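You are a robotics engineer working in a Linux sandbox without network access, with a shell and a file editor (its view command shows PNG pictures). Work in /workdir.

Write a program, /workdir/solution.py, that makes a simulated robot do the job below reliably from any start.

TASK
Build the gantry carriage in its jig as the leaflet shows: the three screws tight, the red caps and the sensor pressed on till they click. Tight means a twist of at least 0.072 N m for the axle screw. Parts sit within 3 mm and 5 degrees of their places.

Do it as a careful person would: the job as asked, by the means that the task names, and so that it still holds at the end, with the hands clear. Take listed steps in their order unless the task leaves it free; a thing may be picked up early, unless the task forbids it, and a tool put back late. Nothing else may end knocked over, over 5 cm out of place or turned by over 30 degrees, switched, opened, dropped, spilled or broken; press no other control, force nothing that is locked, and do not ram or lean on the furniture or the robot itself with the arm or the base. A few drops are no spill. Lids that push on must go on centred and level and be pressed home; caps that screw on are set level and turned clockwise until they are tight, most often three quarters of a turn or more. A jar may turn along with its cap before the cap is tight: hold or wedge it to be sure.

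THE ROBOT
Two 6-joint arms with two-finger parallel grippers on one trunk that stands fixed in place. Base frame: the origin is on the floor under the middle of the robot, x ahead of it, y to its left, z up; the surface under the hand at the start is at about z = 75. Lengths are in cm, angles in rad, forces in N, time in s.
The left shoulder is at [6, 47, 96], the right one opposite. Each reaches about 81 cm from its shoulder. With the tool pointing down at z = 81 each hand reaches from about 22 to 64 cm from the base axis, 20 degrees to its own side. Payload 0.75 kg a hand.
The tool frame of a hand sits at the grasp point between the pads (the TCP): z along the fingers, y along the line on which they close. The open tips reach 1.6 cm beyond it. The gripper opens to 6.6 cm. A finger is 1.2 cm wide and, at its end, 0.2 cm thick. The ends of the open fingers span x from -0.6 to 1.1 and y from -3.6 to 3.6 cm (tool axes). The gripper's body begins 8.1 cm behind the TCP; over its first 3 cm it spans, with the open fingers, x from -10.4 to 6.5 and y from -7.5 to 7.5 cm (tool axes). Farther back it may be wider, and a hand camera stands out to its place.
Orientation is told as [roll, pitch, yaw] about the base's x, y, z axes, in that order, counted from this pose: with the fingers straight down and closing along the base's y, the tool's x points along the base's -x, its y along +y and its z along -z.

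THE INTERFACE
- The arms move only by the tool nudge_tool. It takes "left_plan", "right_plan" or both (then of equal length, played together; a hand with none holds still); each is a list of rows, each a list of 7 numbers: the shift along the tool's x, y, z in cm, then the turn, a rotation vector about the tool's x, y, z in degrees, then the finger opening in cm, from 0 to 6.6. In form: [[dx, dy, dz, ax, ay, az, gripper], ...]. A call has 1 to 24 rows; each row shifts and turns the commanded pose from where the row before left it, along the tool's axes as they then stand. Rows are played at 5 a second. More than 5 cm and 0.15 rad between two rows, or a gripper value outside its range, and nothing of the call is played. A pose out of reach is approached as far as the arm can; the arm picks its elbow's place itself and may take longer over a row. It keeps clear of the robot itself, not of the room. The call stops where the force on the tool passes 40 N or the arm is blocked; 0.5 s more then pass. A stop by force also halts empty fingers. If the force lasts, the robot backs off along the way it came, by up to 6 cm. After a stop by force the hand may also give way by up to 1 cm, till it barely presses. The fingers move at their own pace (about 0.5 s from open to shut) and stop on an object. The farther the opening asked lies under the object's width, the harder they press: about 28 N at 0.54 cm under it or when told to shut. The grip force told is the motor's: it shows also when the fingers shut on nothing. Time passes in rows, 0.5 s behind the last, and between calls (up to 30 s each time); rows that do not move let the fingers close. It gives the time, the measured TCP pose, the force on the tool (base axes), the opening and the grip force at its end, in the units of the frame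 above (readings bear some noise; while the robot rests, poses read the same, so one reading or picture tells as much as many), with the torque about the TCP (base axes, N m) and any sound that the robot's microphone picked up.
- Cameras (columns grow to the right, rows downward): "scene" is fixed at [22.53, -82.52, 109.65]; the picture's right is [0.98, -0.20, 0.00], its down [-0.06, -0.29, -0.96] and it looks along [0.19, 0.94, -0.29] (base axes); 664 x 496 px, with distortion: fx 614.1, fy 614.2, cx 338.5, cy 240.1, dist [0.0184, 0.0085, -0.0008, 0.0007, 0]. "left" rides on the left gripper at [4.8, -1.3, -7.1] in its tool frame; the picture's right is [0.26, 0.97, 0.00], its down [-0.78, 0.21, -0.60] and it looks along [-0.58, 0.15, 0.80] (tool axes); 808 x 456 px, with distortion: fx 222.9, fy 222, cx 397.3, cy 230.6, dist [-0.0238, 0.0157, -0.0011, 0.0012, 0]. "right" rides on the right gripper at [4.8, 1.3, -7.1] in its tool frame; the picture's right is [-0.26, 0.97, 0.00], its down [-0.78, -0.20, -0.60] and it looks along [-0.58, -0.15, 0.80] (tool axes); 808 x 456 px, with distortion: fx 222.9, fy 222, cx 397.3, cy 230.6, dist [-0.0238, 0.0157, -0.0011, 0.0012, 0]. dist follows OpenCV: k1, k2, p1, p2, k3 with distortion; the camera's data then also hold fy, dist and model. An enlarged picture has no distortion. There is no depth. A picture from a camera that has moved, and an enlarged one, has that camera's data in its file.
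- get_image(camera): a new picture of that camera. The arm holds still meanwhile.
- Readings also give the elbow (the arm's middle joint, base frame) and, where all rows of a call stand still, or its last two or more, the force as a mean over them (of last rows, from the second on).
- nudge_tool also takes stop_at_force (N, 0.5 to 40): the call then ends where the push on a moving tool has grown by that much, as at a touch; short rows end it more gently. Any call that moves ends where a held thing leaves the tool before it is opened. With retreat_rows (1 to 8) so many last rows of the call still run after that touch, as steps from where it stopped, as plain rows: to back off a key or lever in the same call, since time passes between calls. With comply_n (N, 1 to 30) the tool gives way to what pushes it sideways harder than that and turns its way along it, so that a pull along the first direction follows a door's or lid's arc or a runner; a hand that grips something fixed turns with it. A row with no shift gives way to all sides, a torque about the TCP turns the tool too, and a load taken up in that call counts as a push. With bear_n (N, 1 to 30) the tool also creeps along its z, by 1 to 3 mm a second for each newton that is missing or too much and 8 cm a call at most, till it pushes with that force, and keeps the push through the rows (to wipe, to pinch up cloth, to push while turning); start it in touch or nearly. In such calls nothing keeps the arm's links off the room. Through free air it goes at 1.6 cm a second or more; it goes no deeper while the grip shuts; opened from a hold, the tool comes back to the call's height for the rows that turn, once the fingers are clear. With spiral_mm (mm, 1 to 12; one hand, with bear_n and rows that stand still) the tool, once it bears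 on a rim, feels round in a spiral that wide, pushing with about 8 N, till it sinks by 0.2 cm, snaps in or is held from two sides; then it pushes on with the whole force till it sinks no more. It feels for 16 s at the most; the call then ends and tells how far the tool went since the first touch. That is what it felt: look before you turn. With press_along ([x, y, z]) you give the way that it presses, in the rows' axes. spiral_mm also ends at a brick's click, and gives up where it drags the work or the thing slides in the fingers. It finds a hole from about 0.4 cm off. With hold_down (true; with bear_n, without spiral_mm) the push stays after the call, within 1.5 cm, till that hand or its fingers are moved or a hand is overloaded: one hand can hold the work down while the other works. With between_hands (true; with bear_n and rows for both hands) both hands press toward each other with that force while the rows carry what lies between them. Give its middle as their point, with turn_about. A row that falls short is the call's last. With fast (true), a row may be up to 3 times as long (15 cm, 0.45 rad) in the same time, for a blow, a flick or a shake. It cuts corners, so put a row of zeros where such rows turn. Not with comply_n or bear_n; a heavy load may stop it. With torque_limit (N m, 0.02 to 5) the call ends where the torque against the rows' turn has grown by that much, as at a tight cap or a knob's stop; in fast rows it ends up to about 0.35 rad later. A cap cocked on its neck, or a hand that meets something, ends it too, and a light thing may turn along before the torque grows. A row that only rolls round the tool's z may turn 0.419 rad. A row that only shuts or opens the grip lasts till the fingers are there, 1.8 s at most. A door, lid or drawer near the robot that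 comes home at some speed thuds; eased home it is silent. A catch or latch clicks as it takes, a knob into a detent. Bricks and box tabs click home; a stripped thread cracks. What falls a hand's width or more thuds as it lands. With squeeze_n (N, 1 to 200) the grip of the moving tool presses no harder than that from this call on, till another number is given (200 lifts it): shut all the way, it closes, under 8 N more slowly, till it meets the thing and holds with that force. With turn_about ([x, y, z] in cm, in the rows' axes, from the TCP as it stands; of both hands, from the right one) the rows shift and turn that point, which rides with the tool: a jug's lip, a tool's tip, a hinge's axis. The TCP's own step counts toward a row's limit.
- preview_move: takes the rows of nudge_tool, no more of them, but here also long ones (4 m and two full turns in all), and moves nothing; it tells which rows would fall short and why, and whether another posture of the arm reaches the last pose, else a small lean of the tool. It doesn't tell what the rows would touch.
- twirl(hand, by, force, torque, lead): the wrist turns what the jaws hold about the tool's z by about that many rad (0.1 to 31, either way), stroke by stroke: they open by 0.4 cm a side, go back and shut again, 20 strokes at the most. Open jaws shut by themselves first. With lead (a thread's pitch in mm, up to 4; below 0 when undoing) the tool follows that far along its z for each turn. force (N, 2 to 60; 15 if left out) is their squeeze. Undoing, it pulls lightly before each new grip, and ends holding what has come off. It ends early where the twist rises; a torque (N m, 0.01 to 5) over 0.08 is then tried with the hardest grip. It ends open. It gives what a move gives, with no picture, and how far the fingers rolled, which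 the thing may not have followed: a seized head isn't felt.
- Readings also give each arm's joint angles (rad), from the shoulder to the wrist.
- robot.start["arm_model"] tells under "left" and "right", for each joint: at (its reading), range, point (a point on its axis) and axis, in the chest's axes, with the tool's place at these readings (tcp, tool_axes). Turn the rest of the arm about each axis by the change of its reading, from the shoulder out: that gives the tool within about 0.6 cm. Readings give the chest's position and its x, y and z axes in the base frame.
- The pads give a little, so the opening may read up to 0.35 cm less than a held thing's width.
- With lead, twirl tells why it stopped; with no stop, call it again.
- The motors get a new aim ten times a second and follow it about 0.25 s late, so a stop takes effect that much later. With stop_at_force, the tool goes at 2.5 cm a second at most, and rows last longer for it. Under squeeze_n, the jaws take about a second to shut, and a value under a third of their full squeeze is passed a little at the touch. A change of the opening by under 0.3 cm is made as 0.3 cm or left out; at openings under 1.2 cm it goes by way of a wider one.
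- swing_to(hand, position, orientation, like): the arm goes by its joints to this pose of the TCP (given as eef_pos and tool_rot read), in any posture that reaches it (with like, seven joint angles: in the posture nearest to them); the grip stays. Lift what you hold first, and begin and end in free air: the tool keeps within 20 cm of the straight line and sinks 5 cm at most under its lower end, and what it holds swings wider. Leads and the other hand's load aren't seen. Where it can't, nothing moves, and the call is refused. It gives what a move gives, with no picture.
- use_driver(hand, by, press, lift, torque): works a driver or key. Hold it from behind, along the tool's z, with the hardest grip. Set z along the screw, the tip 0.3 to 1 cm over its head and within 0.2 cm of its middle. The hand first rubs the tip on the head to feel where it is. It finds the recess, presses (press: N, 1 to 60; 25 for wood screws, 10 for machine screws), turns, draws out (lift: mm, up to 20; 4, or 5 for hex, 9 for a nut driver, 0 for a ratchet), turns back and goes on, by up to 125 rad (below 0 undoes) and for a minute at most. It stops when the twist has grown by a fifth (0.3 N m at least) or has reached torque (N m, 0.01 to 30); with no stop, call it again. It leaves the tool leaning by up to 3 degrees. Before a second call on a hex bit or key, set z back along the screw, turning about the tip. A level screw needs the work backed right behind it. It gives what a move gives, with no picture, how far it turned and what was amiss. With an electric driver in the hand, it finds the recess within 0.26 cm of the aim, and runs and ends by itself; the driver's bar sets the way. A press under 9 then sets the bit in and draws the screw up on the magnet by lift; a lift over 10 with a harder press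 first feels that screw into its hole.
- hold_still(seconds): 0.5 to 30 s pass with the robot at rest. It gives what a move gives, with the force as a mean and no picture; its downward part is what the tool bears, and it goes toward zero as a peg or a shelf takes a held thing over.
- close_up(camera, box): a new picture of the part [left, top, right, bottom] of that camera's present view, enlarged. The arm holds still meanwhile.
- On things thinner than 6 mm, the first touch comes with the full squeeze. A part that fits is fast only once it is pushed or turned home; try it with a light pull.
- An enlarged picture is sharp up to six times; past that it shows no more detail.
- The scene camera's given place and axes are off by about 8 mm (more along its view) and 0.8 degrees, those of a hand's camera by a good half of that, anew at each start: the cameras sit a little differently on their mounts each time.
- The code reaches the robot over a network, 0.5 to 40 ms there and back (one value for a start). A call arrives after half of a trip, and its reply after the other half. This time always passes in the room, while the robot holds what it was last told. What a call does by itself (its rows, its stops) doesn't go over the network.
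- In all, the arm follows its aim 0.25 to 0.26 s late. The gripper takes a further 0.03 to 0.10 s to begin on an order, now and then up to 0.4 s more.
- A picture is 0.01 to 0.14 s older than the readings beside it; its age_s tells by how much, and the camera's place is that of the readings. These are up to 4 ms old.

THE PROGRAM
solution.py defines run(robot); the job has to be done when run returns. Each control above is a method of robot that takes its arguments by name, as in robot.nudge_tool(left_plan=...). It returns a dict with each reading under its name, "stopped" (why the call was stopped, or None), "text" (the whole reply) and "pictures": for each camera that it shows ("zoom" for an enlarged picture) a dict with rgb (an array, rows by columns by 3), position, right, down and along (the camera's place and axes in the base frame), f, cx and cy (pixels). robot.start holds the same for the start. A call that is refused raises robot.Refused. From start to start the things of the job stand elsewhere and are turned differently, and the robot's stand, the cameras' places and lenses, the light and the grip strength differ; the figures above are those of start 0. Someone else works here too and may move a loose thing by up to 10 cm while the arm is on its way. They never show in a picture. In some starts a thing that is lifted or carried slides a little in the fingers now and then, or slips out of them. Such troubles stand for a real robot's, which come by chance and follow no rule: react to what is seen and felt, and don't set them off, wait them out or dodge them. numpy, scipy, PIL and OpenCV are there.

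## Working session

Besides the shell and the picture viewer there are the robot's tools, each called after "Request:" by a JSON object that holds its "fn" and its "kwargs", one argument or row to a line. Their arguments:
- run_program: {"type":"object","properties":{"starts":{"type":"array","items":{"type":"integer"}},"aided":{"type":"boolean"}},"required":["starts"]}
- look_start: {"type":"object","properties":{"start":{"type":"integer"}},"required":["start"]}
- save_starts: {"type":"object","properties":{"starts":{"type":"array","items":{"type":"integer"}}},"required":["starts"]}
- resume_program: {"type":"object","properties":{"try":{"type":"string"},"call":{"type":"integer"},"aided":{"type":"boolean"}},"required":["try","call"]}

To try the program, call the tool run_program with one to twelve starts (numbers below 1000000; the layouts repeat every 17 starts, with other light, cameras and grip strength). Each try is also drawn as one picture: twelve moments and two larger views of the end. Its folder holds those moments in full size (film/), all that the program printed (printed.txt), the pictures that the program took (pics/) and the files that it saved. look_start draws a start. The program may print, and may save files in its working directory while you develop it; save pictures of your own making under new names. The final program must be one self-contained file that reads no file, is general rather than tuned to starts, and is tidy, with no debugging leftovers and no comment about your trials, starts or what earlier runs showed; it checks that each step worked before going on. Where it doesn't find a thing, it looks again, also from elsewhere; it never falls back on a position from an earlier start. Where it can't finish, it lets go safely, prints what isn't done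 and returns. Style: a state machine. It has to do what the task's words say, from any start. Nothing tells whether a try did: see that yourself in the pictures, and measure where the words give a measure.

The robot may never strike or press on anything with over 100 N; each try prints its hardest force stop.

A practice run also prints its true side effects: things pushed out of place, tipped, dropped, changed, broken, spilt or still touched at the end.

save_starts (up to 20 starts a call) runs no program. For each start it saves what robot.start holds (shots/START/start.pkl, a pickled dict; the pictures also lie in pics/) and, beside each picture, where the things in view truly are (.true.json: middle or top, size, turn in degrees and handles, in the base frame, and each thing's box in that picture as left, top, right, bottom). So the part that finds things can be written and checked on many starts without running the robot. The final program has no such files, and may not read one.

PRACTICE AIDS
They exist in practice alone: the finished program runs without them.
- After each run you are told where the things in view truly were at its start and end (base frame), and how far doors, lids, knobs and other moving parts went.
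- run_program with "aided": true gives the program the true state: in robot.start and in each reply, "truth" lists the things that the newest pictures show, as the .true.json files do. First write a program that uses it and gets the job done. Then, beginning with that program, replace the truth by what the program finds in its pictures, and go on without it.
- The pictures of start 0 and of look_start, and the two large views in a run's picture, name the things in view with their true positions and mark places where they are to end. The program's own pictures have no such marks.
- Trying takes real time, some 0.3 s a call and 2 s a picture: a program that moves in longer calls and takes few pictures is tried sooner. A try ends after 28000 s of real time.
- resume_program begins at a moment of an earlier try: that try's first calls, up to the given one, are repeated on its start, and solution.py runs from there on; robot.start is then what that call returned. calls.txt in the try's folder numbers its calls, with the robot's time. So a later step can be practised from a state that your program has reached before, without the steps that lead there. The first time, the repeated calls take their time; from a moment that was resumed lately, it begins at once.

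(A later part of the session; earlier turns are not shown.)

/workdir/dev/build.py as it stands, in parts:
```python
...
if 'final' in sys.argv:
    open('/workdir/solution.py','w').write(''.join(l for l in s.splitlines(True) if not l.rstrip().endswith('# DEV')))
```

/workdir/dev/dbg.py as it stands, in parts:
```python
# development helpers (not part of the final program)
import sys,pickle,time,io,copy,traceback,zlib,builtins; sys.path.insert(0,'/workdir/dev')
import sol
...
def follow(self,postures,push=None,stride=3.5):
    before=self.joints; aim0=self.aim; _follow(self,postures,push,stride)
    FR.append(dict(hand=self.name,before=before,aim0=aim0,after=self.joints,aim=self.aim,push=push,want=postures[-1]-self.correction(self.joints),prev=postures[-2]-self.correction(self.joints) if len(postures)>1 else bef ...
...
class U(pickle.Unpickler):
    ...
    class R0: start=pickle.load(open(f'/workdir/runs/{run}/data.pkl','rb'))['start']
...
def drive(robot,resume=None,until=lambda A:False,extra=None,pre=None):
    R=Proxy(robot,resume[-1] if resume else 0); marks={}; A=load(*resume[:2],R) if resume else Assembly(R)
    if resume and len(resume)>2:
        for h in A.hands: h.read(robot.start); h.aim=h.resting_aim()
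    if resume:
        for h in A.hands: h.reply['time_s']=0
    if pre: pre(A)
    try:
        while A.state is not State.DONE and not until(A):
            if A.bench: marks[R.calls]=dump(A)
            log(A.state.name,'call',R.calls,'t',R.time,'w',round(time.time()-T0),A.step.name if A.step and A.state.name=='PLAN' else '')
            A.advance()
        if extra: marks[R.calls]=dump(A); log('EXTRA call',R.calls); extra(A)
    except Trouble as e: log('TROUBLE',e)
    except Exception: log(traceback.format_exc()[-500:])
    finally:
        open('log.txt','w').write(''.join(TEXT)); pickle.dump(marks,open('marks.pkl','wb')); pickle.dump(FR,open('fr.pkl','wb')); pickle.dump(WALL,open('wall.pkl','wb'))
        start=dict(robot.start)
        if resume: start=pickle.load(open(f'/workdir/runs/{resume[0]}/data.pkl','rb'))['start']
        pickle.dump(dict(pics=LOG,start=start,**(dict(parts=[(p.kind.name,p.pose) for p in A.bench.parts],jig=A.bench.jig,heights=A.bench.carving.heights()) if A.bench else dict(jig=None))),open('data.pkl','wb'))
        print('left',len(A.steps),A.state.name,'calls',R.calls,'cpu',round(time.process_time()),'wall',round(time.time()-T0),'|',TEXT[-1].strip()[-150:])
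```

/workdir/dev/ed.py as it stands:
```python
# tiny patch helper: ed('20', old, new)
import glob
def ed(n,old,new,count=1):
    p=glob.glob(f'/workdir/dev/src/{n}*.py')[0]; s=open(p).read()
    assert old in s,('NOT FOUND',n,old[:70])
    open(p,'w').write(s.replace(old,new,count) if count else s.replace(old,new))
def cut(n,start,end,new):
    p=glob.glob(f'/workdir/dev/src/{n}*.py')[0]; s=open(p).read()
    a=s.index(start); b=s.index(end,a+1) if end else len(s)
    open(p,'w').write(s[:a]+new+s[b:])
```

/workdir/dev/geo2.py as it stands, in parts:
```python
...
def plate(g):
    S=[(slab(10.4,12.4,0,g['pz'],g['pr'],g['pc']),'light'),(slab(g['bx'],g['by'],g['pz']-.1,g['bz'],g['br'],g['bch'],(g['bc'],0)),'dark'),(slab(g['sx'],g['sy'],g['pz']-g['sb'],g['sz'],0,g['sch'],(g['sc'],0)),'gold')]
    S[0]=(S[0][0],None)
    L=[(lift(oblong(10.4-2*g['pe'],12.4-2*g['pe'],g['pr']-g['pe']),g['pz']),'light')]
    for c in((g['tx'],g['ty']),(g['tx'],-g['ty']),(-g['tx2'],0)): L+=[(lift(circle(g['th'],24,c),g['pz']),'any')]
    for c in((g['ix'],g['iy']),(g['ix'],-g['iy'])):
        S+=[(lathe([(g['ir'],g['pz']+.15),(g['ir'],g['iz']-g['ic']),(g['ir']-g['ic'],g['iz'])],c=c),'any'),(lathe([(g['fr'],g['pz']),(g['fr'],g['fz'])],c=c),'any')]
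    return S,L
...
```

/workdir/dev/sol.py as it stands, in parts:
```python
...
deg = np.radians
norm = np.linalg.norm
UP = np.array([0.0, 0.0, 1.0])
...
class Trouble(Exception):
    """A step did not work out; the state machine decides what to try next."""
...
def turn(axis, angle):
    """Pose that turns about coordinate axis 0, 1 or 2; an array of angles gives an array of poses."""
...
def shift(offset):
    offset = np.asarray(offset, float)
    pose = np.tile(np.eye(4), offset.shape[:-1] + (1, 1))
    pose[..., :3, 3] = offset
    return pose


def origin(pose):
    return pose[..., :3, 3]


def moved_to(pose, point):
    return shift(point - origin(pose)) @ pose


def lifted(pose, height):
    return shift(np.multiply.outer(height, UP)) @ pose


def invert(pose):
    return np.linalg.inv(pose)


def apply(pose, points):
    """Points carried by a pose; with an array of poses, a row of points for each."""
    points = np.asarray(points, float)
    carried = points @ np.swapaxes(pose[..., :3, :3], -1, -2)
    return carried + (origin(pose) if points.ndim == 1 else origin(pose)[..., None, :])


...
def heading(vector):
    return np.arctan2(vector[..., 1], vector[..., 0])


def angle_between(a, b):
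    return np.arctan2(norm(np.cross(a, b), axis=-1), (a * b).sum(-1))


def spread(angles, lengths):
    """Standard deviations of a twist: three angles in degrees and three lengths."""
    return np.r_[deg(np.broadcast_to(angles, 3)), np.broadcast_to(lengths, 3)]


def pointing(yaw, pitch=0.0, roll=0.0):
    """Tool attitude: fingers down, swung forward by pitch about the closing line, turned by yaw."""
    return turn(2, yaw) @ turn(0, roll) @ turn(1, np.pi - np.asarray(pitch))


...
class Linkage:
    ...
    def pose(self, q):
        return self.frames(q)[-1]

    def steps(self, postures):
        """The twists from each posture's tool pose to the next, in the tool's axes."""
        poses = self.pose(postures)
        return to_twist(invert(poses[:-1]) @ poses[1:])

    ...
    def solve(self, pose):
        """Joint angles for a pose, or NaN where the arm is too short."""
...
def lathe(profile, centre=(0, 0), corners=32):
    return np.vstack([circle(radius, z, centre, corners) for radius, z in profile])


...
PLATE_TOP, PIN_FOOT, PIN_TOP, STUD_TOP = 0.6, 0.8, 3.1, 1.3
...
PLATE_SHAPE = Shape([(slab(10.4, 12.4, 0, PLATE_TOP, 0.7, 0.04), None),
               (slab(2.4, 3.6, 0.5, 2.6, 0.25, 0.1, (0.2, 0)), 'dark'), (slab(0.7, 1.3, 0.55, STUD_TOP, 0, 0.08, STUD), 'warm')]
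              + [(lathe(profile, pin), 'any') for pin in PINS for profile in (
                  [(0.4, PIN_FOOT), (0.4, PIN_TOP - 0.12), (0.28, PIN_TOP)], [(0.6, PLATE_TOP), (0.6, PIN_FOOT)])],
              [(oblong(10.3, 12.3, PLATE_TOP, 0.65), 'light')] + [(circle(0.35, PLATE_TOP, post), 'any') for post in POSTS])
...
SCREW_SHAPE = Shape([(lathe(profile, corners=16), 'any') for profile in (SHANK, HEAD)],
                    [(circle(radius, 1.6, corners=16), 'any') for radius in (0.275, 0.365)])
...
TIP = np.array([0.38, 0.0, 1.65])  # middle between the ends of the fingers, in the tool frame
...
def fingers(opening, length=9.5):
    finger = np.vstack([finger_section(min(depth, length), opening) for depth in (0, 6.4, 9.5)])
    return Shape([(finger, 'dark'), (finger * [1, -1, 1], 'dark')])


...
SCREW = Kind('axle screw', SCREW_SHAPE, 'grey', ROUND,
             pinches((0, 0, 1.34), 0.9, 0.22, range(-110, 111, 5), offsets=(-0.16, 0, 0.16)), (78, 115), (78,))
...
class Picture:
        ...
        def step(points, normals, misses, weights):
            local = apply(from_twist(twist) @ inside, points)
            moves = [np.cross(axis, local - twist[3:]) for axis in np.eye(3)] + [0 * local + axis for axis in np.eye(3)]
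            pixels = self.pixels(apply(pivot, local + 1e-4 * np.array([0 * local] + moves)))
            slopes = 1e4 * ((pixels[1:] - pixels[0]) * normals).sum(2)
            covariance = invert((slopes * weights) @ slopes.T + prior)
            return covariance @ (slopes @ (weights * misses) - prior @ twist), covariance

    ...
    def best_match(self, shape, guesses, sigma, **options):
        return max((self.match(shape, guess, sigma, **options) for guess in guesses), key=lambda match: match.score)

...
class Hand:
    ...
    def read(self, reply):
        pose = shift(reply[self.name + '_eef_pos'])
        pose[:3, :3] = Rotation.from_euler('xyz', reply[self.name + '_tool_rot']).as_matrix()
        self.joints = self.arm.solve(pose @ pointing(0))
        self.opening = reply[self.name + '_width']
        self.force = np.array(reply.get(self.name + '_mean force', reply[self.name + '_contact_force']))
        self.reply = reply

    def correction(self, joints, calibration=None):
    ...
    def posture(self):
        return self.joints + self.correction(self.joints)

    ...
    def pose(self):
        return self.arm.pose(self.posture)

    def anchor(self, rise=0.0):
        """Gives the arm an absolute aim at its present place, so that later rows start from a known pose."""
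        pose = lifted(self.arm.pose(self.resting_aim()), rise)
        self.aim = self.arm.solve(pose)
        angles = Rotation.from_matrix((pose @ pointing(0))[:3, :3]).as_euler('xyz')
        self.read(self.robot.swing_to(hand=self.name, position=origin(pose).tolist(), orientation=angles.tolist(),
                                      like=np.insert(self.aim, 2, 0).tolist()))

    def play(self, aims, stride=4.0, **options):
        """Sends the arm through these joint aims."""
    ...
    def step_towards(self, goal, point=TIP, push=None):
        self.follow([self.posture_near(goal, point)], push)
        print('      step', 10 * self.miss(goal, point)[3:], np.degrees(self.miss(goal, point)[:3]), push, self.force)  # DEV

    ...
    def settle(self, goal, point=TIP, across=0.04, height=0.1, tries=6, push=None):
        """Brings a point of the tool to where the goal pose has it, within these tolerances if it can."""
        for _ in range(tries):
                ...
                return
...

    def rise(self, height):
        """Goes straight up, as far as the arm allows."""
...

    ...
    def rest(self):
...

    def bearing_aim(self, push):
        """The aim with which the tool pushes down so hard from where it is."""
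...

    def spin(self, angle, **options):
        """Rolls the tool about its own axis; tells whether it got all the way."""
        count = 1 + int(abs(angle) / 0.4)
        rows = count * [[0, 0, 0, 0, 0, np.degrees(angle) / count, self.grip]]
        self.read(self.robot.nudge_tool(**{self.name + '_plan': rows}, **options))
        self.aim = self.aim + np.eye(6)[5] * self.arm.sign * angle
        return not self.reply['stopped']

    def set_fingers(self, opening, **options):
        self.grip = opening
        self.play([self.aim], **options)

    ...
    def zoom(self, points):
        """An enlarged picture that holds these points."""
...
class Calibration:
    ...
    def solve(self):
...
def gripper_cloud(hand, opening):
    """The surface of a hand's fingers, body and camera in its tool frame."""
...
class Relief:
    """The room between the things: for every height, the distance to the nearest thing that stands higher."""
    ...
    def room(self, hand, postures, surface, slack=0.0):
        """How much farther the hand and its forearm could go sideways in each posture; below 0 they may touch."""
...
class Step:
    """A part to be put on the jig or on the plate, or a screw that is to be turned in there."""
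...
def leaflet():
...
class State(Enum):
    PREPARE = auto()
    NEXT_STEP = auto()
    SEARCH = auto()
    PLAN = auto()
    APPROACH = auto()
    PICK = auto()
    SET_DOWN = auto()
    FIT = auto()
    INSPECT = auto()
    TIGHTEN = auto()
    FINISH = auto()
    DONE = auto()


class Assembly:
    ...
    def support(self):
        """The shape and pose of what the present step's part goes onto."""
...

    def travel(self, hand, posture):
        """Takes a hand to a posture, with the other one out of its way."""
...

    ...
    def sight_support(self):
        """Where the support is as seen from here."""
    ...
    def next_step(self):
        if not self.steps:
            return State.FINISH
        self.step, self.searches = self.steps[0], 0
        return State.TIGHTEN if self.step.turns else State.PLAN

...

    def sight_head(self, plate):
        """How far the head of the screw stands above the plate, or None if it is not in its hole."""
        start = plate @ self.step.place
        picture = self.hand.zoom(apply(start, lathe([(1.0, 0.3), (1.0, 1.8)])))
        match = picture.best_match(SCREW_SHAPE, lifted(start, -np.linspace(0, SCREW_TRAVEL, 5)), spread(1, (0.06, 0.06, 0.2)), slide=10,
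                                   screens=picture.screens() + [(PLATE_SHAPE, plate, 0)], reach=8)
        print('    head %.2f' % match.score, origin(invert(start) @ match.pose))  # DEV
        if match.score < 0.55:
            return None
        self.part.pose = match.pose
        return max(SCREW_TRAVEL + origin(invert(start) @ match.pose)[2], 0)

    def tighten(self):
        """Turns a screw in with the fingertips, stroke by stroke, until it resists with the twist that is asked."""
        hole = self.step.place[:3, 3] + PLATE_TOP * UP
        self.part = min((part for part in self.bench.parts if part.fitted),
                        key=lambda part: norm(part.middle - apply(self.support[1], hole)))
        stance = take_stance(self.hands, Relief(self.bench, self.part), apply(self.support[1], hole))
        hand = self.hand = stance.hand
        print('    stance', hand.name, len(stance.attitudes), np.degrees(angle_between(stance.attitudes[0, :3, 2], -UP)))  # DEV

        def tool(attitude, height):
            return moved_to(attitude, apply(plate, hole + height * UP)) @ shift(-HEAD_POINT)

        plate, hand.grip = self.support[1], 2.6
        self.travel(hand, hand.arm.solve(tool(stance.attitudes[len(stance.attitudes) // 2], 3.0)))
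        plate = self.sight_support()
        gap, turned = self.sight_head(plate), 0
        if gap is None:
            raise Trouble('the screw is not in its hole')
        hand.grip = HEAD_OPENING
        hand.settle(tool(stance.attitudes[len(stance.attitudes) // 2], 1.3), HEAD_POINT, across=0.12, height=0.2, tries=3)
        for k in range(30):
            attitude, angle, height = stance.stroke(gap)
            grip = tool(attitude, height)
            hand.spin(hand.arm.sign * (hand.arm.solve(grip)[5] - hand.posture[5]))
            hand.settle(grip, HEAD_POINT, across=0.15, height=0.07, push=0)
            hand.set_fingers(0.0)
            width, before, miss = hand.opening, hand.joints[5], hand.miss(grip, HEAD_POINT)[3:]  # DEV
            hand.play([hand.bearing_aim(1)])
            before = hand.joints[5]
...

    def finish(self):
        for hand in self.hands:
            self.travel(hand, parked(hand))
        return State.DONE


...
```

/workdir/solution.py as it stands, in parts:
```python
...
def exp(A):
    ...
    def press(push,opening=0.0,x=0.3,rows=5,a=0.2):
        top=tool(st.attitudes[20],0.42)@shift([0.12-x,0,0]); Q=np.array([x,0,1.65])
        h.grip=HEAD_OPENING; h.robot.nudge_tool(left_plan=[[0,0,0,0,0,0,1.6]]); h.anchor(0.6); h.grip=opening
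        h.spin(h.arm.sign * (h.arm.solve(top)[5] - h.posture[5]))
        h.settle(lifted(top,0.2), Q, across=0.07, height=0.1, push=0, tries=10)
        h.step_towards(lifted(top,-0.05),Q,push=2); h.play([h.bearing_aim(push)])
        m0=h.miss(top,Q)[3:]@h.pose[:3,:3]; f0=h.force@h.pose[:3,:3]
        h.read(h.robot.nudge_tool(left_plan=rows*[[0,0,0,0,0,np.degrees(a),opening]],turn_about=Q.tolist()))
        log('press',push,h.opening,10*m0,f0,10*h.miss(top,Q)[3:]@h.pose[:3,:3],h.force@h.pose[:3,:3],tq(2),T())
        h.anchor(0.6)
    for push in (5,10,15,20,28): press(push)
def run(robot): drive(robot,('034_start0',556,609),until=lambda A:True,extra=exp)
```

```bash
cd /workdir; grep -v "^      \(step\|pic\)" runs/040_start0/log.txt | cut -c1-220
```

```text
EXTRA call 609
[{'name': 'axle screw', 'centre': [43.1, 5.0, 79.8], 'size': [0.9, 0.9, 1.6], 'yaw': -123.0, 'tilt': 0, 'foot_top_z': [79.0, 80.6]}]
press 5 0.71 [-0.95 -0.31 -0.37] [ -6.21  -4.01 -12.73] [-1.32 -0.25 -0.56] [ 0.87 -0.39 -8.7 ] [0.09, 0.07, 0.09] [(79.8, -123.0)]
press 10 0.0 [-0.46 -0.78 -0.2 ] [  4.35   4.36 -15.26] [-0.88  0.1  -0.27] [ -1.44   1.33 -15.7 ] [0.09, 0.09, 0.1] [(79.8, 180.0)]
press 15 0.0 [-0.53 -0.76 -0.3 ] [  0.43  -0.03 -19.5 ] [-0.87  0.02 -0.56] [ -0.32   0.03 -20.  ] [0.09, 0.1, 0.08] [(79.8, 123.0)]
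press 20 0.0 [-0.31 -0.27 -0.48] [ -6.07  -4.25 -28.14] [-0.42  0.44 -0.25] [  9.43  -3.16 -24.4 ] [0.09, 0.08, 0.11] [(79.8, 67.0)]
      !! 697 stopped in row 2 (left hand): the force on the tool passed its limit at 41 N (the readings are from after the stop); the commanded pose is now the measured one []
TROUBLE the left arm was stopped: stopped in row 2 (left hand): the force on the tool passed its limit at 41 N (the readings are from after the stop); the commanded pose is now the measured one
```

```bash
cd /workdir && python3 - <<'E'
s=open('solution.py').read()
s=s.replace("h.grip=HEAD_OPENING; h.robot.nudge_tool(left_plan=[[0,0,0,0,0,0,1.6]]); h.anchor(0.6); h.grip=opening","h.rise(0.9); h.grip=opening")
s=s.replace("        h.anchor(0.6)\n","        h.aim=h.aim+np.eye(6)[5]*h.arm.sign*a*rows; h.anchor(0.3)\n")
s=s.replace("for push in (5,10,15,20,28): press(push)","for push in (5,10,15,20): press(push)\n    press(20,0.5); press(20,0,0.1,5,0.4)")
open('solution.py','w').write(s)
E
```

```text
(no output)
```

Request:
{"fn": "resume_program", "kwargs": {
  "try": "034_start0",
  "call": 609,
  "aided": true
}}

```text
start 0: the program ran to its end; ended at 774 s after 92 calls; force stops 0; side effects: none; picture: runs/041_start0/film.png
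truly, at the start (base frame, cm): round spacer middle [55.0, -5.9, 75.5], turned -25.0 degrees; round spacer middle [23.6, 1.4, 75.5], turned 62.0 degrees; hexagon spacer middle [45.6, 23.1, 75.5], turned 127.0 degrees; round spacer middle [52.0, 10.8, 75.5], turned 9.0 degrees; round spacer middle [37.6, 21.7, 75.5], turned -128.0 degrees; hexagon spacer middle [37.7, 13.6, 75.5], turned -111.0 degrees; guide wheel middle [56.5, -0.2, 75.5], turned 72.0 degrees; guide wheel middle [54.5, 32.7, 75.5], turned 161.0 degrees; guide wheel middle [34.5, 42.1, 75.5], turned 52.0 degrees; tool plate middle [28.4, 22.1, 76.6], turned -91.0 degrees; belt idler middle [32.5, -26.4, 75.7], turned -123.0 degrees; belt idler middle [36.9, -11.9, 75.7], turned 161.0 degrees; axle screw middle [49.8, -12.3, 75.3], turned -17.0 degrees; axle screw middle [31.9, -10.8, 75.3], turned 104.0 degrees; axle screw middle [27.5, -23.8, 75.3], turned -41.0 degrees; idler cap middle [46.5, 17.0, 75.5], turned 5.0 degrees
truly, at the end (base frame, cm): round spacer middle [43.1, -3.4, 79.0], turned -27.0 degrees; round spacer middle [43.1, -3.3, 76.9], turned -84.0 degrees; hexagon spacer middle [35.8, 0.9, 76.9], turned 30.0 degrees; guide wheel middle [35.9, 0.9, 77.9], turned -7.0 degrees; guide wheel middle [43.1, -3.4, 77.9], turned -114.0 degrees; guide wheel middle [43.1, 5.1, 77.9], turned 128.0 degrees; tool plate middle [39.5, 0.9, 81.1], turned -90.0 degrees; belt idler middle [32.5, -26.4, 75.7], turned -123.0 degrees; belt idler middle [36.9, -11.9, 75.7], turned 161.0 degrees; axle screw middle [49.8, -12.3, 75.3], turned -17.0 degrees; axle screw middle [43.1, 5.0, 79.8], turned 43.0 degrees; axle screw middle [27.5, -23.8, 75.3], turned -41.0 degrees; idler cap middle [46.5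, 17.0, 75.5], turned 5.0 degrees; idler cap middle [35.0, -35.3, 75.5], turned 151.0 degrees; home sensor middle [26.7, 7.2, 75.8], turned -54.0 degrees; axle plate middle [39.5, 0.8, 77.7], turned -90.0 degrees
truly, parts that move: electric cross screwdriver shaft turns from 0 (shut) to 360 (open) degrees: -0 at the start, -0 to -0 on the way, -0 at the end
left 1 TIGHTEN calls 701 cpu 1 wall 205 | press 20 0.0 [-0.52  0.08 -0.58] [ -4.88  -2.73 -27.89] [ 0.41 -0.41 -0.66] [ -2.42   9.67 -28.2 ] [0.12, 0.15, 0.08] [(79.8, 43.0)]
```

```bash
cd /workdir; grep -v "^      \(step\|pic\)" runs/041_start0/log.txt | cut -c1-220
```

```text
EXTRA call 609
[{'name': 'axle screw', 'centre': [43.1, 5.1, 79.8], 'size': [0.9, 0.9, 1.6], 'yaw': 64.0, 'tilt': 0, 'foot_top_z': [79.0, 80.6]}]
press 5 0.0 [-0.41 -0.13 -0.39] [-1.82 -0.4  -7.79] [-0.48 -1.71 -0.47] [-2.24  1.38 -9.31] [0.06, 0.06, 0.07] [(79.8, 64.0)]
press 10 0.0 [-1.09  0.7  -0.45] [  4.06   4.   -16.01] [-1.07  0.97 -0.55] [  2.85  -0.93 -14.1 ] [0.2, 0.12, 0.11] [(79.8, 56.0)]
press 15 0.0 [-1.2   0.64 -0.54] [  1.27   2.14 -19.51] [-1.13 -0.49 -0.54] [  4.68  -1.89 -19.99] [0.19, 0.17, 0.1] [(79.8, 51.0)]
press 20 0.0 [ 0.14  0.55 -0.27] [  3.19   2.92 -24.94] [ 1.72  4.03 -0.58] [  2.43  -1.11 -25.43] [0.21, 0.13, 0.14] [(79.8, 46.0)]
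press 20 0.59 [ 0.23 -0.24 -0.49] [ -1.21  -0.45 -26.2 ] [-1.25 -0.02 -0.27] [ 10.83  -2.94 -25.34] [0.22, 0.19, 0.1] [(79.8, 46.0)]
press 20 0.0 [-0.52  0.08 -0.58] [ -4.88  -2.73 -27.89] [ 0.41 -0.41 -0.66] [ -2.42   9.67 -28.2 ] [0.12, 0.15, 0.08] [(79.8, 43.0)]
```

```bash
cd /workdir && cat > dev/src/75_wrench.py <<'E'
# --------------------------------------------------------------------------------- turning screws

TIGHT = 0.072  # N m
THREAD_PITCH, SCREW_TRAVEL, HEAD_HEIGHT = 0.08, 0.5, 0.5


class Wrench:
    """A hand that stands over a screw and turns it by rolling its wrist. Heights count from the top of the plate."""
    OPENING, ROLL_STEP = 1.6, 0.1
    AXIS = np.array([0.15, 0.0, TIP[2]])  # where the screw's axis passes between the fingertips

    def __init__(self, hands, relief, hole):
        """Takes the most upright stance over the hole that leaves room for long strokes."""
        stances = []
        for hand, lean in itertools.product(hands, deg(np.arange(0, 25, 1.5))):
            tool = moved_to(pointing(heading(hole - hand.arm.shoulder), lean), hole + 0.15 * UP) @ shift(-TIP[2] * UP)
            postures = np.tile(hand.arm.solve(tool), (55, 1))
            postures[:, 5] = hand.arm.sign * self.ROLL_STEP * np.arange(-27, 28)
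            strain = hand.arm.strain(postures[27])
            if np.isfinite(strain + hand.arm.strain(hand.arm.solve(lifted(tool, 3.0)))):
                runs, count = ndimage.label(relief.room(hand, postures, gripper_cloud(hand, self.OPENING), -0.1) > -0.3)
                stances += [(strain + 25 * lean + 60 / run.sum(), hand, postures[run])
                            for run in (runs == k for k in range(1, count + 1)) if run.sum() > 9]
        if not stances:
            raise Trouble('no hand has room to turn the screw')
        _, self.hand, postures = min(stances, key=lambda stance: stance[0])
        self.attitudes = moved_to(self.hand.arm.pose(postures), np.zeros(3))
        self.hole, self.drags = hole, []

    def tool(self, attitude, height, point=AXIS):
        return moved_to(attitude, self.hole + height * UP) @ shift(-point)

    def overlook(self, height=3.0):
        return self.tool(self.attitudes[len(self.attitudes) // 2], height)

    def wind_back(self, tool):
        """Rolls the free hand to where a stroke begins, and notes what its wrist's own friction takes."""
        angle = self.hand.arm.sign * (self.hand.arm.solve(tool)[5] - self.hand.posture[5])
        self.hand.spin(angle)
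        if abs(angle) > 0.2:
            self.drags.append(np.sign(angle) * self.hand.twist)

    def longest_stroke(self, gap, most):
        """The first attitude, the angle and the height with which the fingertips hold the head and miss the plate."""
        lowest = apply(self.attitudes, fingers(0.8, 0.02).points - self.AXIS)[..., 2].min(1)
        highest = 0.4 * abs(self.attitudes[:, 2, 1])
        for count in range(min(len(lowest), 2 + int(most / self.ROLL_STEP)), 0, -1):
            low, high = (np.lib.stride_tricks.sliding_window_view(edge, count) for edge in (lowest, highest))
            spans = high.max(1) - low.min(1) + 1e-4 * abs(np.arange(len(low)) - len(low) / 2)
            if spans.min() < gap + 0.2 or count <= 8:
                first = spans.argmin()
                return self.attitudes[first], self.ROLL_STEP * (count - 1), max(gap - 0.15, 0.1) - low[first].min()

    def pinch_stroke(self, gap):
        """Turns the head, which is still so far from its seat, between the fingertips. Returns the angle."""
        hand = self.hand
        attitude, angle, height = self.longest_stroke(gap, 2 + 2 * np.pi * gap / THREAD_PITCH)
        tool = self.tool(attitude, height)
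        hand.grip = self.OPENING
        self.wind_back(tool)
        hand.settle(lifted(tool, max(-hand.miss(tool, self.AXIS)[5] - 0.5, 0)), self.AXIS, 0.25, 1.0, tries=2, push=0)
        hand.settle(tool, self.AXIS, across=0.15, height=0.08, push=0)
        hand.set_fingers(0.0)
        print('    pinch gap %.2f h %.2f' % (gap, height), 10 * hand.miss(tool, self.AXIS)[3:], hand.opening, '%.1f' % angle)  # DEV
        held = 0.6 < hand.opening < 1.0
        if held:
            hand.play([hand.bearing_aim(1.5)])
            held = hand.spin(angle)
        print('      twist %.2f' % hand.twist, 10 * hand.miss(tool, self.AXIS)[3:])  # DEV
        hand.grip = self.OPENING
        hand.rest()
        if not held:
            hand.rise(1.0)
        return angle * held

    def bearing_stroke(self, push):
        """Bears on the seated head with the shut fingertips and turns them until they slip. Returns the twist."""
        hand, angles = self.hand, np.linspace(0.4, -0.4, 7)
        attitude = min(self.attitudes[4:-4], key=lambda attitude: abs(attitude[2, 0]))
        point = np.array([0.3, -np.clip(3 * attitude[2, 1], -0.13, 0.13), TIP[2]])
        tools = self.tool(turn(2, angles) @ attitude, HEAD_HEIGHT, point)
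        hand.rise(max(hand.miss(tools[0], point)[5] + 0.6, 0.1))
        hand.grip = 0.0
        self.wind_back(tools[0])
        hand.settle(lifted(tools[0], 0.25), point, across=0.07, height=0.12)
        hand.step_towards(lifted(tools[0], -0.05), point, push=3)
        hand.follow(hand.arm.solve(tools[[0, *range(len(tools))]]), push)
        twist, miss = hand.twist - np.mean(self.drags), hand.miss(tools[-1], point)[3:]
        print('    bearing', push, 'twist %.3f drag %.3f' % (twist, np.mean(self.drags)), 10 * miss, hand.force)  # DEV
        hand.follow([hand.posture], push=0)
        hand.rise(0.6)
        on_head = abs(miss[2]) < 0.3 and norm(miss[:2]) < 0.6
        return twist if on_head else 0.0


E
python3 - <<'E'
import sys; sys.path.insert(0,'/workdir/dev')
from ed import *
ed('40',"""        self.reply = reply
""","""        self.twist = np.dot(reply[self.name + '_ft_torque'], (pose @ pointing(0))[:3, 2])
        self.reply = reply
""")
cut('40',"    def spin(self","    def set_fingers",'''    def spin(self, angle):
        """Rolls the tool about its own axis; tells whether it got all the way."""
        count = 1 + int(abs(angle) / 0.41)
        rows = count * [[0, 0, 0, 0, 0, np.degrees(angle) / count, self.grip]]
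        self.read(self.robot.nudge_tool(**{self.name + '_plan': rows}))
        self.aim = self.aim + np.eye(6)[5] * self.arm.sign * angle
        if stopped := self.reply['stopped']:
            self.anchor()
        return not stopped

''')
cut('90',"    def sight_head","    def finish",'''    def sight_head(self, plate):
        """How far the screw has still to go down."""
        start = plate @ self.step.place
        picture = self.hand.zoom(apply(start, lathe([(1.0, 0.3), (1.0, 1.8)])))
        match = picture.best_match(SCREW_SHAPE, lifted(start, -np.linspace(0, SCREW_TRAVEL, 4)), spread(1, (0.08, 0.08, 0.2)),
                                   screens=picture.screens() + [(PLATE_SHAPE, plate, 0)], reach=8, slide=10)
        print('    head %.2f' % match.score, origin(invert(start) @ match.pose))  # DEV
        return SCREW_TRAVEL + origin(invert(start) @ match.pose)[2] if match.score > 0.6 else None

    def take_stance(self):
        hole = origin(self.step.place) + PLATE_TOP * UP
        self.part = min((part for part in self.bench.parts if part.fitted),
                        key=lambda part: norm(part.middle - apply(self.support[1], hole)))
        self.wrench = Wrench(self.hands, Relief(self.bench, self.part), apply(self.support[1], hole))
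        hand = self.hand = self.wrench.hand
        print('    stance', hand.name, len(self.wrench.attitudes), np.degrees(angle_between(self.wrench.attitudes[0, :3, 2], -UP)))  # DEV
        hand.grip = 2.6
        self.travel(hand, hand.arm.solve(self.wrench.overlook()))
        self.plate = self.sight_support()
        self.wrench.hole = apply(self.plate, hole)
        self.gap = self.sight_head(self.plate)
        if self.gap is None:
            raise Trouble('the screw is not in its hole')
        hand.grip = Wrench.OPENING
        hand.settle(self.wrench.overlook(1.3), Wrench.AXIS, across=0.15, height=0.2, tries=3)
        return State.RUN_DOWN

    def run_down(self):
        """Turns the screw in as far as the step asks, and sees that it sinks."""
        idle, lowest = 0.0, self.gap
        while idle < 4:
            turns = self.wrench.pinch_stroke(max(self.gap, 0)) / 2 / np.pi
            self.gap -= THREAD_PITCH * turns
            seen = self.sight_head(self.plate)
            self.gap = self.gap if seen is None else (self.gap + seen) / 2
            if self.gap < self.step.gap + 0.03:
                return State.TIGHTEN if self.step.gap == 0 else State.STEP_DONE
            idle, lowest = (0.0, self.gap) if self.gap < lowest - THREAD_PITCH else (idle + max(turns, 0.5), lowest)
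        raise Trouble('the screw does not go in')

    def tighten(self):
        """Gives the screw its last twist and measures it twice."""
        twists = []
        for push in (18, 20, 23, 25):
            twists.append(self.wrench.bearing_stroke(push))
            if twists[-1] < TIGHT / 2:
                return State.RUN_DOWN
            if len(twists) > 1 and np.mean(twists[-2:]) > 1.25 * TIGHT:
                return State.STEP_DONE
        raise Trouble('the screw does not get tight')

    def step_done(self):
        self.hand.rise(2.0)
        self.steps.pop(0)
        return State.NEXT_STEP

''')
ed('90',"    TIGHTEN = auto()\n","    TAKE_STANCE = auto()\n    RUN_DOWN = auto()\n    TIGHTEN = auto()\n    STEP_DONE = auto()\n")
ed('90',"return State.TIGHTEN if self.step.turns else State.PLAN","return State.PLAN if self.step.gap is None else State.TAKE_STANCE")
ed('85',"""    turns: float = 0.0  # infinite for "until tight\"""","""    gap: float = None  # how far from its seat a screw is to be left; 0 for tight""")
cut('85',"    for name, post in posts:\n        yield Step(f'{SCREW","    for name, pin in pins:",'''    # The screws are only started at first, so that the plate can still settle on the next.
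    for name, post in posts:
        yield Step(f'{SCREW.name} in the {name} post', SCREW, shift([*post, 0]), PLATE_TOP, True)
        yield Step(f'starting the {name} screw', SCREW, shift([*post, 0]), on_plate=True, gap=0.35)
    for name, post in posts[::-1]:
        yield Step(f'tightening the {name} screw', SCREW, shift([*post, 0]), on_plate=True, gap=0.0)
''')
s=open('/workdir/dev/dbg.py').read()
a=s.index("    S={x.name"); b=s.index("    class R0")
s=s[:a]+"    S={x.name:x for x in leaflet()}; A.steps=list(S.values())[list(S).index(A.steps[0].name):] if A.steps else []; A.step=A.step and S[A.step.name]\n"+s[b:]
s=s.replace("""        if isinstance(o,Carving) and False: return None
""","""        if isinstance(o,State): return 'S'+o.name
""").replace("return s.proxy if i=='robot' else","return s.proxy if i=='robot' else State[i[1:]] if i[0]=='S' else")
s=s.replace("A.step.name if A.step and A.state.name=='PLAN' else ''","A.step.name if A.step and A.state.name in('PLAN','TAKE_STANCE') else ''")
open('/workdir/dev/dbg.py','w').write(s)
E
dev/rs 034_start0 556 "A.state.name=='NEXT_STEP'" "A.state=State.TAKE_STANCE; [h.read(A.hands[0].robot.start) for h in A.hands]"; sed -i "s/('034_start0',556)/('034_start0',556,556)/" solution.py; cat solution.py
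```

```text
import sys; sys.path.insert(0,'/workdir/dev')
from dbg import *
def pre(A): A.state=State.TAKE_STANCE; [h.read(A.hands[0].robot.start) for h in A.hands]
def run(robot): drive(robot,('034_start0',556,556),until=lambda A:A.state.name=='NEXT_STEP',pre=pre)
```

```bash
cd /workdir && python3 - <<'E'
import sys; sys.path.insert(0,'/workdir/dev')
from ed import *
ed('40',"self.twist = np.dot(reply[self.name + '_ft_torque'], (pose @ pointing(0))[:3, 2])","self.twist = -np.dot(reply[self.name + '_ft_torque'], (pose @ pointing(0))[:3, 2])")
ed('75',"deg(np.arange(0, 25, 1.5))):\n","deg(np.arange(0, 25, 1.5))):\n            if lean < deg(getattr(Wrench, 'least', 0)): continue  # DEV\n")
E
dev/rs 034_start0 556 "A.state.name=='NEXT_STEP'" "A.state=State.TAKE_STANCE; Wrench.least=11"
```

```text
(no output)
```

Request:
{"fn": "resume_program", "kwargs": {
  "try": "032_start0",
  "call": 556
}}

```text
start 0: the program ran to its end; ended at 1319 s after 691 calls; force stops 0; side effects: none; picture: runs/042_start0/film.png
truly, at the start (base frame, cm): round spacer middle [55.0, -5.9, 75.5], turned -25.0 degrees; round spacer middle [23.6, 1.4, 75.5], turned 62.0 degrees; hexagon spacer middle [45.6, 23.1, 75.5], turned 127.0 degrees; round spacer middle [52.0, 10.8, 75.5], turned 9.0 degrees; round spacer middle [37.6, 21.7, 75.5], turned -128.0 degrees; hexagon spacer middle [37.7, 13.6, 75.5], turned -111.0 degrees; guide wheel middle [56.5, -0.2, 75.5], turned 72.0 degrees; guide wheel middle [54.5, 32.7, 75.5], turned 161.0 degrees; guide wheel middle [34.5, 42.1, 75.5], turned 52.0 degrees; tool plate middle [28.4, 22.1, 76.6], turned -91.0 degrees; belt idler middle [32.5, -26.4, 75.7], turned -123.0 degrees; belt idler middle [36.9,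 -11.9, 75.7], turned 161.0 degrees; axle screw middle [49.8, -12.3, 75.3], turned -17.0 degrees; axle screw middle [31.9, -10.8, 75.3], turned 104.0 degrees; axle screw middle [27.5, -23.8, 75.3], turned -41.0 degrees; idler cap middle [46.5, 17.0, 75.5], turned 5.0 degrees
truly, at the end (base frame, cm): round spacer middle [43.2, -3.4, 79.0], turned -18.0 degrees; round spacer middle [43.2, -3.4, 76.9], turned -80.0 degrees; hexagon spacer middle [36.0, 0.8, 76.9], turned 29.0 degrees; guide wheel middle [35.9, 0.8, 77.9], turned -8.0 degrees; guide wheel middle [43.2, -3.4, 77.9], turned -108.0 degrees; guide wheel middle [43.1, 5.0, 77.9], turned 124.0 degrees; tool plate middle [39.5, 0.7, 81.1], turned -90.0 degrees; belt idler middle [32.5, -26.4, 75.7], turned -123.0 degrees; belt idler middle [36.9, -11.9, 75.7], turned 161.0 degrees; axle screw middle [49.8, -12.3, 75.3], turned -17.0 degrees; axle screw middle [43.1, 5.0, 79.8], turned 56.0 degrees; axle screw middle [27.5, -23.8, 75.3], turned -41.0 degrees; idler cap middle [46.5, 17.0, 75.5], turned 5.0 degrees; idler cap middle [35.0, -35.3, 75.5], turned 151.0 degrees; home sensor middle [26.7, 7.2, 75.8], turned -54.0 degrees; axle plate middle [39.5, 0.8, 77.7], turned -90.0 degrees
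truly, parts that move: way bar (green end pushed in: it drives in; red: o slides from -5 (shut) to 5 (open) mm: 5 at the start, 5 to 5 on the way, 5 at the end
left 6 RUN_DOWN calls 1247 cpu 13 wall 1582 | TROUBLE the left arm was stopped: stopped in row 1 (left hand): the held thing left the tool; the commanded pose is now the measured one
```

```bash
cd /workdir; dev/lg 042_start0
```

```text
TAKE_STANCE call 556 t 0 w 1 tightening the rear left screw
 stance left 55 12.000000000000016
 support 0.91 [ 0.34 -0.21 -0.96] [ 0.01 0.1 -0.08] #0
 head 0.94 [-0.06 0.05 -0.03] #1
RUN_DOWN call 561 t 613.4 w 7 
 pinch gap 0.47 h 0.51 [ 0.03 0.52 -0.78] 0.74 5.4
 twist 0.06 [-0.07 0.11 -0.66]
 head 0.86 [ 0. 0.05 -0.1 ] #2
 pinch gap 0.40 h 0.44 [ 0.2 0.88 -0.24] 0.78 5.4
 twist 0.14 [-0.55 0.3 -0.54]
 head 0.85 [ 0.01 0.01 -0.14] #3
 pinch gap 0.35 h 0.38 [-0.18 0.87 -0.93] 0.77 5.4
 twist 0.04 [-0.82 0.12 0.36]
 head 0.80 [-0.01 0.04 -0.22] #4
 pinch gap 0.28 h 0.32 [ 0.28 0.85 -0.19] 0.79 5.4
 twist 0.14 [-0.48 0.19 1.31]
 head 0.78 [ 0.01 0.02 -0.28] #5
 pinch gap 0.21 h 0.29 [ 0.05 -0.59 -0.5 ] 0.74 5.4
 twist 0.07 [ 0.73 -0.38 0.01]
 head 0.85 [-0.02 0.04 -0.37] #6
 pinch gap 0.14 h 0.29 [-0.2 0.13 -0.85] 0.74 5.4
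 twist 0.07 [-1.46 0.18 -0.05]
 head 0.84 [ 0.08 0.01 -0.43] #7
 pinch gap 0.07 h 0.29 [-1.27 0.78 -2.53] 0.0 2.6
 twist 0.04 [-1.27 0.78 -2.53]
 head 0.94 [-0.1 0.02 -0.42] #8
 pinch gap 0.07 h 0.29 [ 0.19 -0.52 -0.02] 0.74 5.4
 !! 643 stopped in row 5 (left hand): the held thing left the tool; the commanded pose is now the measured one []
 twist 0.05 [ 1.83 -2.86 -1.45]
 head 0.92 [-0.09 -0.07 -0.43] #9
 pinch gap 0.07 h 0.29 [-0.18 -0.49 -2.26] 0.0 2.8
 twist -0.02 [-0.18 -0.49 -2.26]
 head 0.95 [-0.1 -0.06 -0.4 ] #10
 pinch gap 0.08 h 0.29 [ 0.57 0.78 -2.53] 0.0 5.4
 twist -0.12 [ 0.57 0.78 -2.53]
 head 0.92 [ 0.03 -0.11 -0.4 ] #11
 pinch gap 0.09 h 0.29 [ 0.29 -0.01 -0.26] 0.74 5.4
 !! 673 stopped in row 4 (left hand): the held thing left the tool; the commanded pose is now the measured one []
 twist 0.04 [ 3.81 -1.31 -1.51]
 head 0.97 [-0.06 -0.08 -0.46] #12
 pinch gap 0.07 h 0.29 [-0.26 0.96 0.56] 0.74 2.2
 twist 0.10 [-0.93 -0.07 0.8 ]
 head 0.93 [ 0.03 0.07 -0.51] #13
TIGHTEN call 685 t 744.3 w 300 
 bearing 18 twist 0.008 drag 0.087 [ 0.67 -0.07 1.24] [-5.6 5.1 21. ]
RUN_DOWN call 696 t 755.8 w 327 
 pinch gap 0.02 h 0.23 [-0.45 -0.63 -0.44] 0.74 1.2
 twist 0.07 [-4.07 1.15 -1.53]
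 head 0.92 [ 0.01 0.02 -0.49] #14
TIGHTEN call 704 t 762.8 w 343 
 bearing 18 twist 0.044 drag 0.086 [0.81 0.71 1.23] [-5.8 4.9 20.6]
 bearing 20 twist 0.028 drag 0.082 [1.96 1.91 1.24] [-7.5 7.7 23.2]
RUN_DOWN call 723 t 784.5 w 380 
 pinch gap 0.00 h 0.23 [-0.4 0.27 0.32] 0.76 0.7
 twist 0.13 [0.53 0.01 0.82]
 head 0.85 [ 0.1 0.02 -0.5 ] #15
TIGHTEN call 731 t 791.7 w 405 
 bearing 18 twist 0.068 drag 0.080 [0.7 0.02 1.57] [-9.4 10.7 23.4]
 bearing 20 twist 0.052 drag 0.082 [-0.57 -0.66 1.45] [-6.9 7.8 25. ]
 bearing 23 twist 0.010 drag 0.082 [-2.82 -4.02 1.36] [-7.6 8.7 27. ]
RUN_DOWN call 756 t 821.2 w 477 
 pinch gap 0.00 h 0.23 [-0.85 0.56 0.32] 0.76 0.7
 twist 0.15 [-0.14 0.69 0.71]
 head 0.87 [ 0.11 -0.08 -0.48] #16
TIGHTEN call 764 t 829.2 w 504 
 bearing 18 twist -0.006 drag 0.080 [-3.83 -3.06 1.64] [-6.5 8.1 22.4]
RUN_DOWN call 775 t 841.1 w 535 
 pinch gap 0.00 h 0.23 [ 0.5 0.24 -0.18] 0.74 0.7
 twist 0.15 [ 1.41 -0.43 1.01]
 head 0.83 [ 0.11 -0.03 -0.47] #17
TIGHTEN call 783 t 847.8 w 558 
 bearing 18 twist 0.006 drag 0.080 [-4.4 -3.49 1.63] [-6. 7.3 21.9]
RUN_DOWN call 791 t 857.3 w 587 
 pinch gap 0.01 h 0.23 [-0.51 -1.88 -2.2 ] 0.0 0.8
 twist -0.05 [-0.51 -1.88 -2.2 ]
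 head 0.99 [ 0.04 0.08 -0.47] #18
TIGHTEN call 799 t 864.5 w 597 
 bearing 18 twist 0.075 drag 0.082 [-0.06 -0.46 1.36] [-7.3 7.4 24.3]
 bearing 20 twist 0.050 drag 0.083 [-0.85 -0.96 1.43] [-7.2 7.9 23.9]
 bearing 23 twist -0.003 drag 0.083 [2.49 2.35 1.52] [-7. 7.1 26.2]
RUN_DOWN call 831 t 899.2 w 655 
 pinch gap 0.02 h 0.23 [-0.53 -0.08 -2.12] 0.0 1.2
 twist -0.10 [-0.53 -0.08 -2.12]
 head 1.00 [-0.03 0.08 -0.54] #19
TIGHTEN call 843 t 908.9 w 664 
 bearing 18 twist 0.078 drag 0.082 [-0.06 -0.39 1.24] [-6.5 6.4 22.1]
 bearing 20 twist -0.020 drag 0.079 [-3.39 -3.92 1.54] [-4.8 7.6 23.9]
RUN_DOWN call 863 t 930.5 w 698 
 pinch gap 0.00 h 0.23 [-0.52 -0.21 -0.07] 0.74 0.7
 twist 0.11 [ 1.42 -0.3 0.54]
 head 0.86 [ 0.04 -0.01 -0.47] #20
TIGHTEN call 871 t 937.1 w 717 
 bearing 18 twist -0.034 drag 0.080 [0.02 2.08 1.29] [-3.7 2.9 21.3]
RUN_DOWN call 882 t 949.1 w 741 
 pinch gap 0.00 h 0.23 [-0.1 0.13 -0.08] 0.74 0.7
 twist 0.15 [ 1.9 -0.28 0.45]
 head 0.85 [ 0.07 -0.06 -0.49] #21
TIGHTEN call 890 t 955.9 w 759 
 bearing 18 twist 0.010 drag 0.079 [-3.75 -3.14 1.63] [-5.4 8.1 22.4]
RUN_DOWN call 900 t 967.1 w 782 
 pinch gap 0.00 h 0.23 [-0.6 -0.16 0.29] 0.74 0.7
 twist 0.10 [ 0.88 -0.03 0.99]
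 head 0.81 [ 0.07 -0.03 -0.47] #22
TIGHTEN call 908 t 973.8 w 803 
 bearing 18 twist 0.040 drag 0.079 [-0.25 -0.93 1.23] [-5. 6.1 20.6]
 bearing 20 twist -0.043 drag 0.079 [2.52 2.42 1.43] [-5.3 4.9 21.6]
RUN_DOWN call 926 t 994.5 w 853 
 pinch gap 0.01 h 0.23 [-0.38 -0.7 -0.07] 0.74 1.2
 !! 932 stopped in row 3 (left hand): the held thing left the tool; the commanded pose is now the measured one []
 twist -0.02 [-1.29 1.53 -2.57]
 head 0.91 [ 0.08 0. -0.48] #23
TIGHTEN call 936 t 1004.1 w 876 
 bearing 18 twist 0.011 drag 0.079 [-4.54 -4.23 1.41] [-5.1 5. 21.9]
RUN_DOWN call 944 t 1013.6 w 898 
 pinch gap 0.02 h 0.23 [ 0.15 -1.02 -2.22] 0.0 1.2
 twist 0.03 [ 0.15 -1.02 -2.22]
 head 0.96 [ 0.05 0.03 -0.46] #24
TIGHTEN call 952 t 1020.4 w 909 
 bearing 18 twist 0.004 drag 0.077 [-3.95 -3.35 1.48] [-5.3 5.2 22.1]
RUN_DOWN call 960 t 1029.3 w 926 
 pinch gap 0.03 h 0.24 [-0.21 -0.32 -2.27] 0.0 1.3
 twist -0.03 [-0.21 -0.32 -2.27]
 head 0.91 [-0.02 0.07 -0.53] #25
TIGHTEN call 967 t 1034.9 w 934 
 bearing 18 twist 0.032 drag 0.077 [0.53 0.15 1.52] [-6.5 5.8 22.1]
RUN_DOWN call 975 t 1043.9 w 957 
 pinch gap 0.00 h 0.23 [-0.45 -0.14 0.12] 0.74 0.7
 twist 0.12 [0.25 0.31 0.6 ]
 head 0.83 [ 0.08 -0.01 -0.49] #26
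TIGHTEN call 983 t 1050.6 w 977 
 bearing 18 twist 0.047 drag 0.078 [-1.19 -0.22 1.54] [-6.7 7. 22.7]
 bearing 20 twist 0.024 drag 0.077 [-2.91 -3.98 1.35] [-4.9 7.3 24.3]
RUN_DOWN call 1001 t 1071.7 w 1031 
 pinch gap 0.00 h 0.23 [-0.12 -1.83 -2.49] 0.0 0.7
 twist 0.05 [-0.12 -1.83 -2.49]
 head 0.96 [ 0.09 -0.01 -0.45] #27
TIGHTEN call 1008 t 1077.7 w 1038 
 bearing 18 twist -0.049 drag 0.079 [-2.59 -3.08 1.41] [-4.1 4.3 20.2]
RUN_DOWN call 1016 t 1087.2 w 1056 
 pinch gap 0.02 h 0.23 [-0.29 0.89 0.27] 0.76 1.2
 twist 0.14 [0.9 0.16 1.16]
 head 0.84 [ 0.09 -0.06 -0.5 ] #28
TIGHTEN call 1024 t 1094.2 w 1079 
 bearing 18 twist 0.020 drag 0.078 [-0.13 0.14 1.54] [-8. 7.8 23.3]
RUN_DOWN call 1035 t 1106.0 w 1106 
 pinch gap 0.00 h 0.23 [-0.61 0.34 0.31] 0.74 0.7
 twist 0.10 [ 0.97 -0.35 0.73]
 head 0.83 [ 0.09 -0.04 -0.47] #29
TIGHTEN call 1043 t 1112.6 w 1123 
 bearing 18 twist 0.047 drag 0.077 [ 0.49 -0.74 1.44] [-8.9 8.7 23.1]
 bearing 20 twist 0.025 drag 0.077 [-2.75 -4.08 1.44] [-5.3 7.6 21.4]
RUN_DOWN call 1063 t 1134.7 w 1169 
 pinch gap 0.01 h 0.23 [-0.99 -2.02 -2.29] 0.0 1.0
 twist 0.02 [-0.99 -2.02 -2.29]
 head 0.98 [ 0.08 0.02 -0.47] #30
TIGHTEN call 1070 t 1140.9 w 1175 
 bearing 18 twist 0.005 drag 0.076 [-2.82 -2.87 1.44] [-4.4 5.7 19.5]
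RUN_DOWN call 1082 t 1153.0 w 1193 
 pinch gap 0.02 h 0.23 [ 0.09 -0.08 -1.73] 0.0 1.2
 twist 0.08 [ 0.09 -0.08 -1.73]
 head 0.98 [ 0.03 0.09 -0.48] #31
TIGHTEN call 1089 t 1158.9 w 1202 
 bearing 18 twist 0.018 drag 0.075 [-4.47 -3.97 1.53] [-6.2 7.5 20.9]
RUN_DOWN call 1101 t 1170.7 w 1220 
 pinch gap 0.02 h 0.23 [-0.32 0.19 0.49] 0.76 1.2
 twist 0.14 [0.04 0.13 0.96]
 head 0.86 [ 0.1 -0.05 -0.49] #32
TIGHTEN call 1109 t 1177.9 w 1247 
 bearing 18 twist -0.021 drag 0.074 [-6.65 -4.24 1.63] [-6.2 8.7 22.8]
RUN_DOWN call 1119 t 1188.9 w 1276 
 pinch gap 0.01 h 0.23 [-2.49 -2.35 -2.69] 0.0 0.7
 twist -0.09 [-2.49 -2.35 -2.69]
 head 0.90 [ 0.08 -0.01 -0.47] #33
TIGHTEN call 1131 t 1199.3 w 1291 
 bearing 18 twist -0.004 drag 0.074 [-4.87 -3.85 1.53] [-5.7 7.5 20.5]
RUN_DOWN call 1140 t 1209.7 w 1309 
 pinch gap 0.02 h 0.23 [ 0.33 -0.83 -2.19] 0.0 1.2
 twist 0.06 [ 0.33 -0.83 -2.19]
 head 0.96 [-0.04 0.09 -0.52] #34
TIGHTEN call 1149 t 1217.6 w 1319 
 bearing 18 twist 0.027 drag 0.075 [-1.46 0.98 1.29] [-5.5 5.4 20.3]
RUN_DOWN call 1157 t 1227.2 w 1342 
 pinch gap 0.00 h 0.23 [-0.89 -0.16 0.23] 0.76 0.7
 twist 0.16 [0.41 0.33 0.69]
 head 0.82 [ 0.08 -0. -0.47] #35
TIGHTEN call 1166 t 1235.1 w 1367 
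 bearing 18 twist 0.020 drag 0.074 [-5.02 -4.23 1.54] [-6.1 7.8 20.3]
RUN_DOWN call 1174 t 1245.1 w 1388 
 pinch gap 0.01 h 0.23 [-0.72 -0.29 0.22] 0.77 0.8
 twist 0.13 [ 0.76 -0.6 1.08]
 head 0.87 [ 0.09 -0.01 -0.49] #36
TIGHTEN call 1182 t 1252.2 w 1408 
 bearing 18 twist 0.009 drag 0.074 [-3.55 -4.1 1.65] [-6.3 7.1 22.2]
RUN_DOWN call 1191 t 1262.4 w 1433 
 pinch gap 0.01 h 0.23 [-0.3 0.17 0.18] 0.74 0.7
 twist 0.19 [ 1.62 -0.55 0.75]
 head 0.79 [ 0.1 0.01 -0.45] #37
TIGHTEN call 1199 t 1269.1 w 1452 
 bearing 18 twist -0.015 drag 0.074 [-5.11 -4.93 1.54] [-6.4 9.1 22.5]
RUN_DOWN call 1206 t 1278.1 w 1477 
 pinch gap 0.02 h 0.23 [0.1 0.34 0.44] 0.76 1.2
 twist 0.13 [ 1.2 -0.77 1.02]
 head 0.79 [ 0.09 0.01 -0.49] #38
TIGHTEN call 1214 t 1284.6 w 1499 
 bearing 18 twist -0.021 drag 0.074 [1.87 2.51 1.42] [-6.2 7. 21.9]
RUN_DOWN call 1222 t 1294.6 w 1523 
 pinch gap 0.01 h 0.23 [0.03 0.51 0.29] 0.74 0.7
 twist 0.12 [ 1.06 -0.38 1.1 ]
 head 0.83 [ 0.08 -0.04 -0.47] #39
TIGHTEN call 1230 t 1301.6 w 1544 
 bearing 18 twist -0.013 drag 0.074 [-5.32 -4.07 1.6 ] [-5.7 7.5 23.1]
RUN_DOWN call 1240 t 1312.7 w 1569 
 pinch gap 0.02 h 0.23 [-0.02 0.74 -0.42] 0.68 1.2
 !! 1246 stopped in row 1 (left hand): the held thing left the tool; the commanded pose is now the measured one []
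TROUBLE the left arm was stopped: stopped in row 1 (left hand): the held thing left the tool; the commanded pose is now the measured one
```

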